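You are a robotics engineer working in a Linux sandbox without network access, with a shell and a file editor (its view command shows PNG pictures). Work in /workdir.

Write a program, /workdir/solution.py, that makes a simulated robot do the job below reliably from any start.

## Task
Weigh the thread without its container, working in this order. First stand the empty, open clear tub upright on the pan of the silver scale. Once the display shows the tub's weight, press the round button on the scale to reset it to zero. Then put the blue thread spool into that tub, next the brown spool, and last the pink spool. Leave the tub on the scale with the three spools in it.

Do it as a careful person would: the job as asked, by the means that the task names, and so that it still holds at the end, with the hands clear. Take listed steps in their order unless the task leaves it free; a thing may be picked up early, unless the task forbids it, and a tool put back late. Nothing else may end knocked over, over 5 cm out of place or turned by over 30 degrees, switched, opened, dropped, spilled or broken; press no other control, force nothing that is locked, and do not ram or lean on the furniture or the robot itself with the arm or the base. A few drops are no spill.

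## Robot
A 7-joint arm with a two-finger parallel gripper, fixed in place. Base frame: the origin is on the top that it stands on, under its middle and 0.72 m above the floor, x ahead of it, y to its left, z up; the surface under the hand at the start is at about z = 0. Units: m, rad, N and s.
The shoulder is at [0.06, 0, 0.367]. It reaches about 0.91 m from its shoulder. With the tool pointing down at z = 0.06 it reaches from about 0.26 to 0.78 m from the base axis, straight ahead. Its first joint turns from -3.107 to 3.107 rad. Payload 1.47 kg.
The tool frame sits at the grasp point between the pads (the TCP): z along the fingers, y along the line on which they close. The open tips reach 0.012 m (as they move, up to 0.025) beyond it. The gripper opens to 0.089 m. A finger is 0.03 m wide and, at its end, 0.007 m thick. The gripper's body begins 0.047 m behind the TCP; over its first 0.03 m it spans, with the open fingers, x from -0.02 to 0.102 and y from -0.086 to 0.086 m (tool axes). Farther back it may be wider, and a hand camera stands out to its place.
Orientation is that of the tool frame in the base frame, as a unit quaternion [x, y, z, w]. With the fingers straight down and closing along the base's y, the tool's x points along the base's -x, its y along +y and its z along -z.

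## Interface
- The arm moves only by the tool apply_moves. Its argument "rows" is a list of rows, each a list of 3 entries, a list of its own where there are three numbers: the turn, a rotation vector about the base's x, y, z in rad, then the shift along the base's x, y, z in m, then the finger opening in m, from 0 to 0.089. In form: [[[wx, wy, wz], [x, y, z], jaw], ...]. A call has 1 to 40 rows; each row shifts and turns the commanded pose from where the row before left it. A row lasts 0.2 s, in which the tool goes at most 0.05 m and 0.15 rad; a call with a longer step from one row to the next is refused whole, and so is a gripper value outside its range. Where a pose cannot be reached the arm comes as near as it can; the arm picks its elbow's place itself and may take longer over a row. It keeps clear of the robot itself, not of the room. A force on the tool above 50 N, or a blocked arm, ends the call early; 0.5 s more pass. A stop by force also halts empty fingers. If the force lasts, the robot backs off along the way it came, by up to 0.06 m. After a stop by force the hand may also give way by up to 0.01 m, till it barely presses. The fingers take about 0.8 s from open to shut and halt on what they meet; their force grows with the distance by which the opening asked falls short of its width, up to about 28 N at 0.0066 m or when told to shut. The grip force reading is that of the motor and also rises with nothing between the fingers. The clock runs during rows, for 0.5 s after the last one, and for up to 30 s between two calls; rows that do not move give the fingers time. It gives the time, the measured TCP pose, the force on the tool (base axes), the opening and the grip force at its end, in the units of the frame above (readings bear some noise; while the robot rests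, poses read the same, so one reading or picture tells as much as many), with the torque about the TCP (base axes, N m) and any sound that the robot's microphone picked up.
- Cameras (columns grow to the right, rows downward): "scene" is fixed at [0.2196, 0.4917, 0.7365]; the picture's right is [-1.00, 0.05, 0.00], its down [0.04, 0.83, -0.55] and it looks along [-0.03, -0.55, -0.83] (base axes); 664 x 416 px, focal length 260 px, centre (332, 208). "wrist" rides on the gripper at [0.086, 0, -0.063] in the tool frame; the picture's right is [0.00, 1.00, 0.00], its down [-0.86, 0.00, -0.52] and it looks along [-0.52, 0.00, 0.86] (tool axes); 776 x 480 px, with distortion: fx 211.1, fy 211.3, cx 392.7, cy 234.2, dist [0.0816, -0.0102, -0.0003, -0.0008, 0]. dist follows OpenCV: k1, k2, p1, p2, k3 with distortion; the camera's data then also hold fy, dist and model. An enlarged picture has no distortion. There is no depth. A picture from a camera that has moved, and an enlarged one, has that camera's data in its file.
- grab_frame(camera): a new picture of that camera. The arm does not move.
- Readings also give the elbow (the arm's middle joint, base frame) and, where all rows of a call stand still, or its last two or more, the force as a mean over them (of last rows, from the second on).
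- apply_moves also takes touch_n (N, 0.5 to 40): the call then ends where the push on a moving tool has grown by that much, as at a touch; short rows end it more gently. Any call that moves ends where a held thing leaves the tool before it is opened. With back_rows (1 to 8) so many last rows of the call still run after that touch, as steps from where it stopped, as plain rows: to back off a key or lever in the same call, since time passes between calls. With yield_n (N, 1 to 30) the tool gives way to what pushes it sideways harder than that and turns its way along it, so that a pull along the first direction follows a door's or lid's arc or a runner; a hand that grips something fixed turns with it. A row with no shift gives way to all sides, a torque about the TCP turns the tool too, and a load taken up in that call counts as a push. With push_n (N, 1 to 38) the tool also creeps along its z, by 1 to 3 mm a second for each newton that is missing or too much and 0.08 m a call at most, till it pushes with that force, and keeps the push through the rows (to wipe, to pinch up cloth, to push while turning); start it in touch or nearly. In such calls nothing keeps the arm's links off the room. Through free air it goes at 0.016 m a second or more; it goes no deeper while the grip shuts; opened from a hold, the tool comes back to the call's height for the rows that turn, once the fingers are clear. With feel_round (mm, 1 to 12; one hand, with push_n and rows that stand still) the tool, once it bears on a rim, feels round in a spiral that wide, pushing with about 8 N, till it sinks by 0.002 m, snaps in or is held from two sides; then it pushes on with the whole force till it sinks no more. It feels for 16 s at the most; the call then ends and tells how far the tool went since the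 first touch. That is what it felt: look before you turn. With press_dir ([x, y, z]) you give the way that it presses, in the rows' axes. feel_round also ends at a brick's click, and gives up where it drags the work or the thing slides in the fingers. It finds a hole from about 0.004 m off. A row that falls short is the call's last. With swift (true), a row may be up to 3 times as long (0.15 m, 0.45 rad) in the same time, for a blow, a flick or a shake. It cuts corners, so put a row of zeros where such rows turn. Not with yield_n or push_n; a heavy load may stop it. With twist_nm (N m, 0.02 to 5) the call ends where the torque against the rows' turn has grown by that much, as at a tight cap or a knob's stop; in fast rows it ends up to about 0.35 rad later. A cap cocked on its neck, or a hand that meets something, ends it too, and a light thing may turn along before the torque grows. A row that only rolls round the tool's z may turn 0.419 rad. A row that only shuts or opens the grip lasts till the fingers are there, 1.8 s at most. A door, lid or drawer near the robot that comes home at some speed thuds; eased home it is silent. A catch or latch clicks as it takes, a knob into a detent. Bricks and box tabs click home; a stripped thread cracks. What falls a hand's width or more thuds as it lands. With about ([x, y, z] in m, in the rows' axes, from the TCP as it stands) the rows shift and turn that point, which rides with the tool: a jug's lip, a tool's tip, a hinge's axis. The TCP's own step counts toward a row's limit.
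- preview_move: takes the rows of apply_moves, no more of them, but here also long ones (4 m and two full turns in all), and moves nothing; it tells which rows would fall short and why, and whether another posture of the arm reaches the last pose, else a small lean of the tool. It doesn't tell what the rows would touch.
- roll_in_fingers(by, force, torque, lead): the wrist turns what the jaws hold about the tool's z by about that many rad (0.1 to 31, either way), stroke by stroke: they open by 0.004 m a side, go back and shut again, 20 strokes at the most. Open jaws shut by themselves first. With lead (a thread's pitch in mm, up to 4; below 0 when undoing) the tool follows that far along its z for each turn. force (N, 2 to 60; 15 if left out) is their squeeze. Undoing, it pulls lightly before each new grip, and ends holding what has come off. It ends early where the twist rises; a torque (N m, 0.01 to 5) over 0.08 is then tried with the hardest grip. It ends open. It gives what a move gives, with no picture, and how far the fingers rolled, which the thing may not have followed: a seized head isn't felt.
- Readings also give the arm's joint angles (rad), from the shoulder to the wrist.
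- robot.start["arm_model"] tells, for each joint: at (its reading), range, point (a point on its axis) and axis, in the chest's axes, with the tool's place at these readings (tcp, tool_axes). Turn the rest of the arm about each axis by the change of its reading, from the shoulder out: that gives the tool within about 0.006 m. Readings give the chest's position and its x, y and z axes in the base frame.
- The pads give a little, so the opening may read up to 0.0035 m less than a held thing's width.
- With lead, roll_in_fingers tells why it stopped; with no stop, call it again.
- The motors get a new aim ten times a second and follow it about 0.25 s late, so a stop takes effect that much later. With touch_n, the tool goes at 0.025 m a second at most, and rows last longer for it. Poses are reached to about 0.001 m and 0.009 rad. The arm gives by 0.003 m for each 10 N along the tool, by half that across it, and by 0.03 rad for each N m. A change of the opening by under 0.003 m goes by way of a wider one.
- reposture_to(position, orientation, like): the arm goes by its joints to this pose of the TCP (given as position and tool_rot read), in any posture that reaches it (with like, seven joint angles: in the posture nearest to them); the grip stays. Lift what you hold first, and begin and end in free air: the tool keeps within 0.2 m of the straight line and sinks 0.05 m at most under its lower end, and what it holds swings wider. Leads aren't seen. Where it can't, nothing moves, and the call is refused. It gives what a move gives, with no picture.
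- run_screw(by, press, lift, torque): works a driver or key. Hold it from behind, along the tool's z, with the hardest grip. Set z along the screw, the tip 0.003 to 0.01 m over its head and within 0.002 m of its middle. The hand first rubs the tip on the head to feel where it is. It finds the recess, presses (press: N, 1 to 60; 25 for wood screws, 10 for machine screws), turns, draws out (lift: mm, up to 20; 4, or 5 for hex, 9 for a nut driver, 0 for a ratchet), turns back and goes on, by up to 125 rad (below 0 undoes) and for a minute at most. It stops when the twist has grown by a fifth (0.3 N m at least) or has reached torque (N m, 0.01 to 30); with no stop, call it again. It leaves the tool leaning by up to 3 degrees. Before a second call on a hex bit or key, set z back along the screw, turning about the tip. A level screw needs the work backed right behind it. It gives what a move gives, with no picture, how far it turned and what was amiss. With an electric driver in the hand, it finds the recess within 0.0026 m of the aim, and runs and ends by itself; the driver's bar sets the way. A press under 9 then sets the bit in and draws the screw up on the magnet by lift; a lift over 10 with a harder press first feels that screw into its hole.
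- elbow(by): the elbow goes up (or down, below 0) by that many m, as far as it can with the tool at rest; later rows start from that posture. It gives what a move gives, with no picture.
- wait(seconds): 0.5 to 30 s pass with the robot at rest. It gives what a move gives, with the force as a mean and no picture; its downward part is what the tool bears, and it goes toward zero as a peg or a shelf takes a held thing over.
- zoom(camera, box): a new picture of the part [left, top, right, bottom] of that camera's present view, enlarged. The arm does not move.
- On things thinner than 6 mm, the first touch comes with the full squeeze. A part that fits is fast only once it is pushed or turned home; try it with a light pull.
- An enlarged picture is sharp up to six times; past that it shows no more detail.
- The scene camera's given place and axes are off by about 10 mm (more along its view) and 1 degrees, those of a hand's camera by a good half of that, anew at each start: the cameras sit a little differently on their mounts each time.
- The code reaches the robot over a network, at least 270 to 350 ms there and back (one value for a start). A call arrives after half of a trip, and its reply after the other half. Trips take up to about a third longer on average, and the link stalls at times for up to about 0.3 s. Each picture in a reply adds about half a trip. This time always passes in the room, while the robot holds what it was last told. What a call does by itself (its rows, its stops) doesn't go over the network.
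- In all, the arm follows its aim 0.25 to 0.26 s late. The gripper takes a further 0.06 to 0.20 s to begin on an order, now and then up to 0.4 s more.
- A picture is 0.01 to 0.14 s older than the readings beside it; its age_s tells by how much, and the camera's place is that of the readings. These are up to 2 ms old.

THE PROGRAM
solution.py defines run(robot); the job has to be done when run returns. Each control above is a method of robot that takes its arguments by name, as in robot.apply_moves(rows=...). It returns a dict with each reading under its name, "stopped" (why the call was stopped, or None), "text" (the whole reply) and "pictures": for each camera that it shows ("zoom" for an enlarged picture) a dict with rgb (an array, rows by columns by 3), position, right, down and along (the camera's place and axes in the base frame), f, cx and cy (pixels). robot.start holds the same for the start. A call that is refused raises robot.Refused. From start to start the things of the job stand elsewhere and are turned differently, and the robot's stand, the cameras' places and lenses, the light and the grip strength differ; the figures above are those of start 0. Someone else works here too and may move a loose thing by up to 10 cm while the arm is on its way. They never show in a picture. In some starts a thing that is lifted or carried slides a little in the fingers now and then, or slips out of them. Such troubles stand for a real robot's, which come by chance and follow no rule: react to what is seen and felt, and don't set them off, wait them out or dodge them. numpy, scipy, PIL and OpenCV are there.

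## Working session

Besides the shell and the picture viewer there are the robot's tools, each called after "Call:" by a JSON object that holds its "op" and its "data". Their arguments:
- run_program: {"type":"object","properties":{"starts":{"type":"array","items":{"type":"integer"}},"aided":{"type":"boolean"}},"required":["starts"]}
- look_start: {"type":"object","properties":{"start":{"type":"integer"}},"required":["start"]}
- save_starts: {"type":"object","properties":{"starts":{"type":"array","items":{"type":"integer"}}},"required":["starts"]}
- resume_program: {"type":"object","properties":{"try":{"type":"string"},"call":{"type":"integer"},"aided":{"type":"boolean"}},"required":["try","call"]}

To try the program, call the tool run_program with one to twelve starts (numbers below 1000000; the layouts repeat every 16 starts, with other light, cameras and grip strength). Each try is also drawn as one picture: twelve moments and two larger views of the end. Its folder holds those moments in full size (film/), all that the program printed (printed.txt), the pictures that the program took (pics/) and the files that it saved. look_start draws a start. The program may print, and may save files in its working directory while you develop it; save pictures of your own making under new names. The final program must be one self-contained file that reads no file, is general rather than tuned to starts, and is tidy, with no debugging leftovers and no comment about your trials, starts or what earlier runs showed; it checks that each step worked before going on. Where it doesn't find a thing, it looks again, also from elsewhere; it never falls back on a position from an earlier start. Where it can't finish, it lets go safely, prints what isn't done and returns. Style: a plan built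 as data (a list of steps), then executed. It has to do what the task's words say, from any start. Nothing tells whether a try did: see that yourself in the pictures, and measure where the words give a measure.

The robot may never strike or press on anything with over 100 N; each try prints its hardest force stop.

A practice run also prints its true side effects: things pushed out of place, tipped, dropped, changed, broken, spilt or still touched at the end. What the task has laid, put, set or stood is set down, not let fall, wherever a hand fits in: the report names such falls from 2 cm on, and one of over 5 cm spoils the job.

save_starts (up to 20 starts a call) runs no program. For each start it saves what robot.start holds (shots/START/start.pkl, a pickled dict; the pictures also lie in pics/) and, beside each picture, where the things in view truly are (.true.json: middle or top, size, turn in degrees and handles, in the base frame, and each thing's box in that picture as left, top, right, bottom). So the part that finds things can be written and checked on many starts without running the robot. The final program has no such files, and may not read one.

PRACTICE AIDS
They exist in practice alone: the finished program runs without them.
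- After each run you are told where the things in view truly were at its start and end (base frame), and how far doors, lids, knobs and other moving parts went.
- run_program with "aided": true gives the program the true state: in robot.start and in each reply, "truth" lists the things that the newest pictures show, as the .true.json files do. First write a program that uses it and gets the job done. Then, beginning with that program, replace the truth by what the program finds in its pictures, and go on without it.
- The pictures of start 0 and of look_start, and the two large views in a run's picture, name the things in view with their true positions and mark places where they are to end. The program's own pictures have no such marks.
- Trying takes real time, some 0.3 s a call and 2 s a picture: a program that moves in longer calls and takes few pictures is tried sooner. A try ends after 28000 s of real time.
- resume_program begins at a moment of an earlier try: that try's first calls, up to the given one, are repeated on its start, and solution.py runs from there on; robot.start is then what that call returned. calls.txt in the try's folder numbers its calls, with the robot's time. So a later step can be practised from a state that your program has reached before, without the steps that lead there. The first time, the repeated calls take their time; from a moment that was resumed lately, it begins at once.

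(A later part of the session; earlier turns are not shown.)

View /workdir/runs/008_start29/film.png

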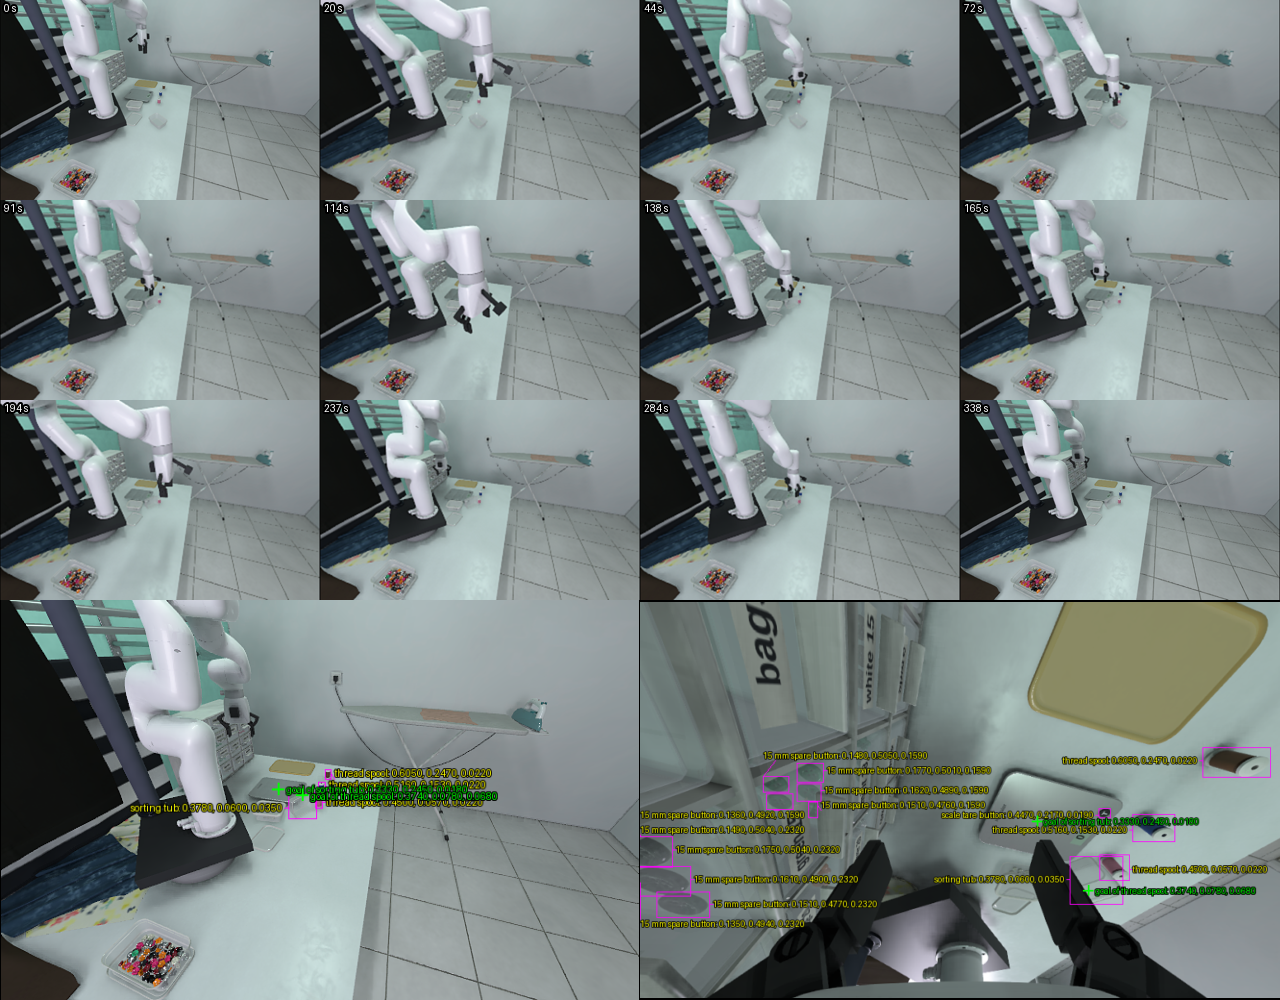

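```bash
cd /workdir && wc -l dev/p1.py dev/p2.py dev/wrap.py && cat dev/p1.py
```

```text
  522 dev/p1.py
  914 dev/p2.py
   55 dev/wrap.py
 1491 total
"""Weigh thread: tub onto the scale, tare, then the blue, brown and pink spool into the tub.

Things are found by fitting their outlines and colours to pictures from the hand camera,
which is first calibrated on the panel of the scale. Units are m, rad and N, in the base
frame; the table top is z = 0.
"""
from itertools import combinations, product
from typing import NamedTuple

import cv2
import numpy as np
from scipy import fft, ndimage
from scipy.optimize import least_squares
from scipy.spatial import ConvexHull
from scipy.spatial.transform import Rotation

# ------------------------------------------------------------------------------ geometry

UP = np.array([0.0, 0.0, 1.0])


class Pose(NamedTuple):
    """A frame, or a batch of frames: its origin, and its axes as columns."""

    position: np.ndarray
    axes: np.ndarray

    def __matmul__(self, other):
        shift = (self.axes @ other.position[..., None])[..., 0]
        return Pose(self.position + shift, self.axes @ other.axes)

    def inverse(self):
        back = np.swapaxes(self.axes, -1, -2)
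        return Pose(-(back @ self.position[..., None])[..., 0], back)

    def place(self, points):
        """Points of this frame, in the base frame."""
        return self.position[..., None, :] + points @ np.swapaxes(self.axes, -1, -2)

    def point(self, local):
        return self.position + self.axes @ local

    def local(self, points):
        return (points - self.position) @ self.axes

    def shifted(self, by):
        return Pose(self.position + by, self.axes)

    def raised_to(self, z):
        return self.shifted(max(0.0, z - self.position[2]) * UP)

    def pick(self, index):
        return Pose(self.position[index], self.axes[index])

    @property
    def yaw(self):
        return np.arctan2(self.axes[1, 0], self.axes[0, 0])

    @property
    def tilt(self):
        return np.arccos(min(1.0, abs(self.axes[2, 2])))


def batch(poses):
    return Pose(np.array([p.position for p in poses]), np.array([p.axes for p in poses]))


def unit(angle):
    return np.array([np.cos(angle), np.sin(angle), 0.0])


def wrap(angle):
    return (angle + np.pi) % (2 * np.pi) - np.pi


def turn(vector):
    return Rotation.from_rotvec(vector).as_matrix()


def at_height(point, z):
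    return np.array([point[0], point[1], z])


def apart(a, b):
    return np.linalg.norm(a[..., :2] - b[..., :2], axis=-1)


def level(position, yaw=0.0):
    return Pose(np.asarray(position, float), turn(yaw * UP))


def grid(centre, yaw, half_x, half_y, step):
    """Points of a level patch, laid out like a picture taken from above."""
    x = np.arange(-half_x, half_x + step / 2, step)[None, :, None]
    y = np.arange(half_y, -half_y - step / 2, -step)[:, None, None]
    return centre + x * unit(yaw) + y * unit(yaw + np.pi / 2)


def loop(half_x, half_y, corner, centre, count):
    """A level rounded rectangle as rows of a point and the tangent there."""
    angles = (np.arange(64) + 0.5) * np.pi / 32
    ring = np.c_[np.cos(angles), np.sin(angles)]
    ring = corner * ring + np.sign(ring) * [half_x - corner, half_y - corner]
    ring = np.c_[np.vstack([ring, ring[:1]]), np.zeros(65)]
    steps = np.diff(ring, axis=0)
    lengths = np.linalg.norm(steps, axis=1)
    along = np.r_[0, np.cumsum(lengths)]
    marks = (np.arange(count) + 0.5) * along[-1] / count
    i = np.searchsorted(along, marks) - 1
    tangents = steps[i] / lengths[i, None]
    return np.c_[ring[i] + tangents * (marks - along[i])[:, None] + centre, tangents]


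def circle(radius, z, count):
    return loop(radius, radius, radius, (0, 0, z), count)


# ---------------------------------------------------------------------------- the things

# Tub frame: middle of its base, x along its length.
TUB_HEIGHT, TUB_FLOOR = 0.040, 0.0025
TUB_RIM = loop(0.0550, 0.0400, 0.015, (0, 0, 0.039), 96)
TUB_BODY = np.vstack([loop(0.0525, 0.0375, 0.013, (0, 0, 0.0315), 40),
                      loop(0.0462, 0.0312, 0.010, (0, 0, 0.001), 40),
                      loop(0.0433, 0.0283, 0.008, (0, 0, 0.0005), 16)])
TUB_OUTLINE = np.vstack([TUB_RIM, TUB_BODY])
LID_OUTLINE = loop(0.0575, 0.0425, 0.018, (0, 0, 0.0415), 96)

# Scale frame: middle of its top, x along the writing on its display.
SCALE_HALF, SCALE_HEIGHT = (0.085, 0.110), 0.018
PAN, PAN_HALF = np.array([0.0, 0.018, 0.0]), (0.073, 0.070)
DISPLAY = np.array([0.0, -0.0855, 0.0])
BUTTON, BUTTON_RADIUS = np.array([0.055, -0.0855, 0.003]), 0.009
PANEL = (DISPLAY + BUTTON) / 2
SCALE_OUTLINE = np.vstack([loop(*SCALE_HALF, 0.018, (0, 0, 0), 160),
                           loop(0.030, 0.012, 0.001, DISPLAY, 32),
                           loop(*[BUTTON_RADIUS] * 3, at_height(BUTTON, 0), 32)])

# Spool frame: its middle, z along its axis.
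SPOOL_RADIUS, SPOOL_HALF = 0.0138, 0.0215
THREAD_RADIUS, THREAD_HALF, FLANGE = 0.0122, 0.0165, 0.018
# Its contour for an eye on the side of +x and +z.
SPOOL_OUTLINE = np.vstack([
    circle(SPOOL_RADIUS, SPOOL_HALF - 0.0005, 32), circle(0.0032, SPOOL_HALF, 12),
    *[row for radius, z in ((SPOOL_RADIUS, FLANGE), (THREAD_RADIUS, -THREAD_HALF), (SPOOL_RADIUS, -SPOOL_HALF))
      for row in circle(radius, z, 24) if row[0] > 0],
    *[(0.001, side * THREAD_RADIUS, z, 0, 0, 1) for side in (-1, 1) for z in np.linspace(-0.014, 0.014, 10)]])
# Hue, least saturation and greatest brightness (relative to the surroundings) of thread.
THREADS = {"blue": (np.radians(124), 0.24, 1.6),
           "brown": (np.radians(-35), 0.17, 0.85),
           "pink": (np.radians(18), 0.20, 1.8)}


def resting_height(spool):
    """Height of a spool's middle over what it rests on."""
    return SPOOL_HALF * np.cos(spool.tilt) + SPOOL_RADIUS * np.sin(spool.tilt)


# ------------------------------------------------------------------------------ the hand

WIDE_OPEN = 0.089
FINGER_HALF_WIDTH = 0.0145


def tip_reach(gap):
    """How far the finger tips, which swing on links, stand beyond the TCP."""
    return np.sqrt(0.055 ** 2 - (gap / 2 - 0.009) ** 2) - 0.030


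def hand_parts(gap, divisions=(2, 2, 2)):
    """Point clouds of the finger tips, fingers, links and body in the tool frame."""
    tip, pad = tip_reach(gap), gap / 2
    # Each part runs between two sections: half width in x, inner y, outer y, z.
    sections = [((FINGER_HALF_WIDTH, pad, pad + 0.007, tip),
                 (FINGER_HALF_WIDTH, pad, pad + 0.007, tip - 0.014)),
                ((FINGER_HALF_WIDTH, pad, pad + 0.012, tip - 0.014),
                 (FINGER_HALF_WIDTH, pad, pad + 0.014, tip - 0.038)),
                ((0.019, pad, pad + 0.028, tip - 0.038), (0.020, 0.005, 0.080, -0.050)),
                ((0.036, 0.0, 0.086, -0.047), (0.036, 0.0, 0.086, -0.077))]
    u, v, w = np.array(list(product(*[np.linspace(0, 1, n) for n in divisions]))).T
    parts = []
    for (front, back), side in product(sections, (-1, 1)):
        half, inner, outer, z = np.outer(front, 1 - w) + np.outer(back, w)
        parts.append(np.c_[half * (2 * u - 1), side * (inner + (outer - inner) * v), z])
    return parts


# -------------------------------------------------------------------------------- seeing

def smooth(image, sigma):
    return cv2.GaussianBlur(image, (0, 0), max(float(sigma), 0.3))


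def edge_field(rgb, valid, sigma):
    """Edge directions as doubled-angle vectors; faint edges count nearly as strong ones do."""
    image = smooth(np.sqrt(rgb.astype(np.float32) + 10), sigma)
    gx, gy = cv2.Sobel(image, -1, 1, 0), cv2.Sobel(image, -1, 0, 1)
    xx, yy, xy = (gx * gx).sum(-1), (gy * gy).sum(-1), (gx * gy).sum(-1)
    valid = cv2.erode(valid.astype(np.uint8), np.ones((5, 5))) > 0
    grain = float(np.median((xx + yy)[valid])) if valid.any() else 1.0
    weight = valid / (smooth(xx + yy, 1.5 * sigma) + 4 * grain + 1e-4)
    return np.dstack([(yy - xx) * weight, -2 * xy * weight])


class View:
    """One picture from the hand camera, with the hand masked out."""

    def __init__(self, picture, tool, gap, mount):
        self.rgb = picture["rgb"]
        axes = np.array([picture[name] for name in ("right", "down", "along")]).T
        self.nominal = Pose(np.array(picture["position"]), axes)
        self.focal = np.array([picture["f"], picture.get("fy", picture["f"])])
        self.centre = np.array([picture["cx"], picture["cy"]]) - 0.5
        self.distortion = picture.get("dist", (0.0, 0.0))[:2]
        self.cache = {}
        self.remount(mount)
        hand = np.zeros(self.rgb.shape[:2], np.uint8)
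        for part in hand_parts(gap):
            corners = self.project(tool.place(part)).astype(np.int32)
            cv2.fillConvexPoly(hand, cv2.convexHull(corners), 1)
        doubt = (0.001 if np.any(mount) else 0.006) / self.pixel_size(tool.position)
        self.valid = (cv2.distanceTransform(1 - hand, cv2.DIST_L2, 3) > doubt).astype(np.uint8)

    def remount(self, mount):
        """Correct the camera's pose by a shift and a turn in its own axes."""
        self.camera = self.nominal @ Pose(mount[:3], turn(mount[3:]))

    def project(self, points):
        local = self.camera.local(points)
        flat = np.clip(local[..., :2] / np.maximum(local[..., 2:], 1e-3), -4, 4)
        if self.distortion[0]:
            r2 = np.minimum((flat ** 2).sum(-1, keepdims=True), 4.0)
            flat = flat * (1 + self.distortion[0] * r2 + self.distortion[1] * r2 ** 2)
        return self.centre + self.focal * flat

    def pixel_size(self, point):
        return max(self.camera.local(point)[2], 0.03) / self.focal[0]

    def sample(self, image, points):
        return cv2.remap(image, self.project(points).astype(np.float32), None, cv2.INTER_LINEAR)

    def from_above(self, points):
        """The picture as it would look on a level grid of points, and where it is seen."""
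        step = np.linalg.norm(points[0, 1] - points[0, 0])
        blur = 0.4 * step / self.pixel_size(points.mean((0, 1)))
        rgb = smooth(self.rgb.astype(np.float32), min(blur, 3.0))
        return self.sample(rgb, points), self.sample(self.valid, points) > 0

    def edges(self, blur):
        if "edges" not in self.cache:
            self.cache["edges"] = edge_field(self.rgb, self.valid, 1.2)
        if blur not in self.cache:
            self.cache[blur] = smooth(self.cache["edges"], blur) * float(np.hypot(1, blur / 2))
        return self.cache[blur]

    def thread(self, colour):
        """How much each pixel looks like thread of this colour, from 0 to 1."""
        if colour not in self.cache:
            hue, least, brightest = THREADS[colour]
            rgb = smooth(self.rgb.astype(np.float32), 0.7) + 8
            rgb /= np.median(rgb[self.valid > 0][::7], axis=0)
            chroma = np.log(rgb[..., 0] / rgb[..., 1]) + 1j * np.log(rgb[..., 2] / rgb[..., 1])
            in_hue = np.clip((0.46 - abs(wrap(np.angle(chroma) - hue))) / 0.16, 0, 1)
            vivid = np.clip((abs(chroma) / least - 0.75) * 2, 0, 1)
            mask = in_hue * vivid * (rgb.max(-1) < brightest) * self.valid
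            self.cache[colour] = mask.astype(np.float32)
        return self.cache[colour]


def edge_support(view, outline, poses, blur, visible=1.0):
    """For each pose, the mean agreement of the outline with edges, and the share in sight."""
    points = poses.place(outline[:, :3])
    pixels = view.project(points)
    dx, dy = np.moveaxis(view.project(poses.place(outline[:, :3] + 1e-3 * outline[:, 3:])) - pixels, -1, 0)
    pixels = pixels.astype(np.float32)
    blur = min(12, round(blur / view.pixel_size(poses.position[0])))
    field = cv2.remap(view.edges(blur), pixels, None, cv2.INTER_LINEAR)
    agreement = field[..., 0] * (dx * dx - dy * dy) + field[..., 1] * 2 * dx * dy
    seen = cv2.remap(view.valid, pixels, None, cv2.INTER_NEAREST)
    return (visible * agreement / (dx * dx + dy * dy + 1e-9)).mean(-1), (visible * seen).mean(-1)


def outline_score(views, outline, poses, blur):
    support, seen = np.mean([edge_support(v, outline, poses, blur) for v in views], axis=0)
    return support / np.maximum(seen, 0.6)


def refine(score, pose, shift, rotation, frame=np.eye(3), rounds=9):
    """Climb to the best pose nearby; shift and rotation give the spread along frame's axes."""
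    random = np.random.default_rng(0)
    spread = np.r_[shift, rotation]
    count = 32 * np.count_nonzero(spread)
    mean, best, shape = np.zeros(6), np.zeros(6), np.diag(spread)
    for _ in range(rounds):
        steps = np.vstack([best, mean + random.standard_normal((count, len(shape))) @ shape])
        poses = Pose(pose.position + steps[:, :3] @ frame.T, turn(steps[:, 3:] @ frame.T) @ pose.axes)
        scores = score(poses)
        order = np.argsort(-scores)[:count // 7]
        shape = (steps[order] - mean) / np.sqrt(len(order))
        mean, best = steps[order].mean(0), steps[order[0]]
    return poses.pick(order[0]), scores[order[0]]


def peaks(scores, radius, count):
    """Indices of the highest local maxima of a map."""
    found = np.argwhere((scores == ndimage.maximum_filter(scores, 2 * radius + 1)) & (scores > 0))
    return sorted(map(tuple, found), key=lambda index: -scores[index])[:count]


def search_outline(views, outline, centre, half, step, yaws, count):
    """The level poses in a square round centre at which the outline matches best."""
    points = grid(centre, 0.0, half, half, step)
    size = len(points)
    padded = (fft.next_fast_len(size + int(0.14 / step)),) * 2
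    layers, seen = [], 0.0
    for z in np.unique(outline[:, 2]):
        ring, field = outline[outline[:, 2] == z], 0.0
        for view in views:
            rgb, valid = view.from_above(points + z * UP)
            field = field + smooth(edge_field(rgb, valid, 0.7), 0.7)
            seen = seen + valid * len(ring) / len(outline)
        layers.append((ring, fft.fft2(field[..., 0] + 1j * field[..., 1], padded)))
    scores = []
    for yaw in yaws:
        spectrum = 0.0
        for ring, field in layers:
            spots = (ring[:, 0] - 1j * ring[:, 1]) * np.exp(-1j * yaw) / step
            tangents = (ring[:, 3] - 1j * ring[:, 4]) * np.exp(-1j * yaw)
            template = np.zeros(padded, np.complex64)
            np.add.at(template, tuple(np.rint([spots.imag, spots.real]).astype(int)), tangents ** 2)
            spectrum = spectrum + field * np.conj(fft.fft2(template))
        scores.append(fft.ifft2(spectrum).real[:size, :size])
    seen = ndimage.uniform_filter(seen, int(0.1 / step))
    best, which = np.max(scores, 0) / (seen + 0.5), np.argmax(scores, 0)
    return [level(points[i], yaws[which[i]]) for i in peaks(best, int(0.03 / step), count)]


def fit_level(views, outline, pose):
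    """Settle a level pose onto the edges in the views."""
    for blur, spread in ((0.0015, 0.003), (0.0004, 0.001)):
        pose, score = refine(lambda poses: outline_score(views, outline, poses, blur),
                             pose, (spread, spread, 0), (0, 0, 15 * spread), rounds=6)
    return pose, score


def fit_leaning_tub(views, pose):
    """Settle the tub's pose onto the edges when it may rest askew on something."""
    outline = TUB_OUTLINE - np.r_[TUB_HEIGHT * UP, 0, 0, 0]

    def rate(rims):
        sunk = np.maximum(-0.002 - rims.place(outline[:, :3])[..., 2].min(-1), 0)
        return outline_score(views, outline, rims, blur) - 40 * sunk

    fits = []
    for lean in [np.zeros(3)] + [0.25 * unit(pose.yaw + k * np.pi / 2) for k in range(4)]:
        rim = Pose(pose.position + (TUB_HEIGHT + 0.005) * UP, turn(lean) @ pose.axes)
        for blur, spread in ((0.003, 0.006), (0.0012, 0.002), (0.0004, 0.0008)):
            rim, score = refine(rate, rim, [spread] * 3, [20 * spread] * 3, rounds=7)
        fits.append((rim.shifted(-TUB_HEIGHT * rim.axes[:, 2]), score))
    return max(fits, key=lambda fit: fit[1])


def search_thread(views, colour, centre, half, count):
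    """Places in a square round centre with a spool-sized patch of this thread's colour."""
    step = 0.002
    points = grid(centre, 0.0, half, half, step)
    votes = 0.0
    for view in views:
        mask = view.sample(view.thread(colour), points)
        patch = smooth(mask, 0.008 / step) - 2 * smooth(mask, 0.03 / step)
        votes = votes + np.sqrt(np.maximum(patch - 0.03, 0))
    return [points[i] for i in peaks(smooth(votes, 2), int(0.025 / step), count)]


def spool_scorer(views, colour, centre):
    """A function that rates spool poses near centre by thread colour and by contour."""
    patches = []
    for view in views:
        sight = centre - view.camera.position
        across = np.linalg.svd(sight[None])[2][1:]
        marks = np.linspace(-0.036, 0.036, 37)
        points = centre + marks[:, None, None] * across[0] + marks[None, :, None] * across[1]
        seen = view.sample(view.valid, points) > 0
        rays = points[seen] - view.camera.position
        rays /= np.linalg.norm(rays, axis=1, keepdims=True)
        patches.append((view, rays.T, view.sample(view.thread(colour), points)[seen]))

    def rate(poses, blur):
        shared, either, edges = 0.0, 20.0, []
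        for view, rays, mask in patches:
            eye = view.camera.position - poses.position
            axis = poses.axes[..., 2] * np.sign((eye * poses.axes[..., 2]).sum(-1, keepdims=True))
            cover = thread_cover(eye, axis, rays)
            shared = shared + cover @ mask
            either = either + cover @ (1 - mask) + mask.sum()
            edges.append(spool_edges(view, poses.position, axis, blur))
        return (shared / either, *np.mean(edges, axis=0))

    return rate


def spool_edges(view, positions, axis, blur):
    """Edge support of those parts of the spools' contours that the near flange leaves free."""
    eye = view.camera.position - positions
    side = np.cross(axis, eye)
    side /= np.linalg.norm(side, axis=1, keepdims=True)
    axes = np.stack([np.cross(side, axis), side, axis], axis=-1)
    eye = eye[:, None] @ axes
    points = SPOOL_OUTLINE[:, :3]
    share = np.maximum(FLANGE - points[:, 2:], 0) / np.maximum(eye[..., 2:] - points[:, 2:], 1e-3)
    crossing = np.linalg.norm((points + share * (eye - points))[..., :2], axis=-1)
    visible = np.where(points[:, 2] < FLANGE, np.clip((crossing - SPOOL_RADIUS) / 0.002, 0, 1), 1.0)
    return edge_support(view, SPOOL_OUTLINE, Pose(positions, axes), blur, visible)


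def thread_cover(eye, axis, rays):
    """For each spool and ray, how fully the ray meets thread that the near flange leaves free."""
    eye, axis, rays = (a.astype(np.float32) for a in (eye, axis, rays))
    height = (eye * axis).sum(-1, keepdims=True)
    eye = eye - height * axis
    climb = axis @ rays
    slope = np.sqrt(np.maximum(1 - climb ** 2, 1e-6))
    nearest = -(eye @ rays) / slope ** 2
    miss2 = np.maximum((eye ** 2).sum(-1, keepdims=True) - (nearest * slope) ** 2, 0)
    entry = nearest - np.sqrt(np.maximum(THREAD_RADIUS ** 2 - miss2, 0)) / slope
    flange = nearest - np.sqrt(np.maximum(SPOOL_RADIUS ** 2 - miss2, 0)) / slope
    margin = np.minimum(height + entry * climb + THREAD_HALF, FLANGE - height - flange * climb)
    margin = np.minimum(margin * slope, THREAD_RADIUS - np.sqrt(miss2))
    return np.clip(0.5 + margin / 0.002, 0, 1)


class SpoolFit(NamedTuple):
    """A spool's pose, and how well its thread and its contour match the pictures there."""

    pose: Pose
    thread: float
    contour: float

    @property
    def score(self):
        sunk = self.pose.position[2] < resting_height(self.pose) - 0.007
        return self.thread + self.contour / 2 - 0.4 * sunk

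    @property
    def sure(self):
        return self.contour > 0.72 and self.thread > 0.06 and self.score > 0.6

    @property
    def likely(self):
        return self.contour > 0.45 and self.thread > 0.25 and self.score > 0.75


def best_of(fits):
    return max(fits, key=lambda fit: fit.score)


def fit_spool(views, colour, pose, shift, rotation, frame=np.eye(3)):
    """Settle a spool's pose onto the pictures."""
    rate = spool_scorer(views, colour, pose.position)
    for blur, weight, share in ((0.0015, 0.5, 1.0), (0.0005, 1.0, 0.25)):
        pose, _ = refine(lambda poses: np.dot((1, weight, 0), rate(poses, blur)), pose,
                         np.multiply(shift, share), np.multiply(rotation, share), frame, rounds=7)
    thread, support, seen = np.ravel(rate(batch([pose]), 0.0005))
    rival = max(spool_scorer(views, other, pose.position)(batch([pose]), 0.0005)[0][0]
                for other in THREADS if other != colour)
    return SpoolFit(pose, thread - rival, support / max(seen, 0.5))


def find_button(view, scale):
    """The middle of the letter on the round button near its expected place, and the match."""
    step = 0.0003
    x, y, _ = np.moveaxis(grid(np.zeros(3), 0.0, 0.0105, 0.0105, step), -1, 0)
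    letter = (abs(x) < 0.001) & (abs(y) < 0.0047) | (abs(x) < 0.004) & (abs(y - 0.0038) < 0.0009)
    pattern = smooth((letter + 0.5 * (np.hypot(x, y) > BUTTON_RADIUS)).astype(np.float32), 1.2)
    points = grid(scale.point(BUTTON), scale.yaw, 0.04, 0.04, step)
    grey = view.from_above(points)[0].mean(-1)
    matches = cv2.matchTemplate(np.log(grey + 10), pattern, cv2.TM_CCOEFF_NORMED)
    seen = cv2.matchTemplate(view.sample(view.valid, points), np.ones(x.shape, np.uint8), cv2.TM_CCORR)
    _, match, _, (column, row) = cv2.minMaxLoc(matches * (seen > 0.9 * x.size))
    window = np.s_[row:row + len(x), column:column + len(x)]
    face = np.hypot(x, y) < 0.8 * BUTTON_RADIUS
    bright = cv2.morphologyEx(grey, cv2.MORPH_TOPHAT, np.ones((13, 13)))[window] + 1e-3
    weights = face * np.clip(bright / np.percentile(bright[face], 92) - 0.3, 0, 0.4)
    return np.average(points[window].reshape(-1, 3), 0, weights.ravel()), match


def find_characters(view, button, yaw):
    """Masks of the characters on the display from left to right (none in glare), and their grid."""
    points = grid(button + turn(yaw * UP) @ (DISPLAY - BUTTON), yaw, 0.027, 0.0102, 0.0003)
    grey = smooth(view.from_above(points)[0][..., 1], 0.8)
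    shade = grey / cv2.morphologyEx(grey + 1, cv2.MORPH_CLOSE, np.ones((17, 17)))
    ink = np.percentile(shade, 3)
    labels, count = ndimage.label((shade < (1 + ink) / 2) & (ink < 0.55))
    masks = [labels == i for i in range(1, count + 1) if 200 < np.sum(labels == i) < 4000]
    return sorted(masks, key=lambda mask: np.nonzero(mask)[1].mean()), points


def shows_zero(characters):
    """True for one narrow digit with a tall hole, followed by the unit."""
    if len(characters) != 2:
        return False
    digit = characters[0]
    hole = ndimage.binary_fill_holes(digit) & ~digit
    height, width = digit.any(1).sum(), digit.any(0).sum()
    return width < height and ndimage.label(hole.any(1))[1] == 1 and hole.any(1).sum() > 0.5 * height


def solve_mount(sightings):
    """The camera correction under which all views agree on the landmarks, and the misfit."""
    views, landmarks, pixels = zip(*sightings)
    first = np.mean(landmarks, axis=0)

    def misses(values):
        points = first + np.c_[values[6:].reshape(-1, 2), np.zeros(len(first))]
        rows = [values[:3] / 0.005, values[3:6] / 0.01]
        for view, seen in zip(views, pixels):
            view.remount(values[:6])
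            rows.append(((view.project(points) - seen) / view.focal / 0.001).ravel())
        return np.concatenate(rows)

    result = least_squares(misses, np.zeros(6 + 2 * len(first)), x_scale=0.01)
    return result.x[:6], np.sqrt(np.mean(misses(result.x)[6:] ** 2))
```

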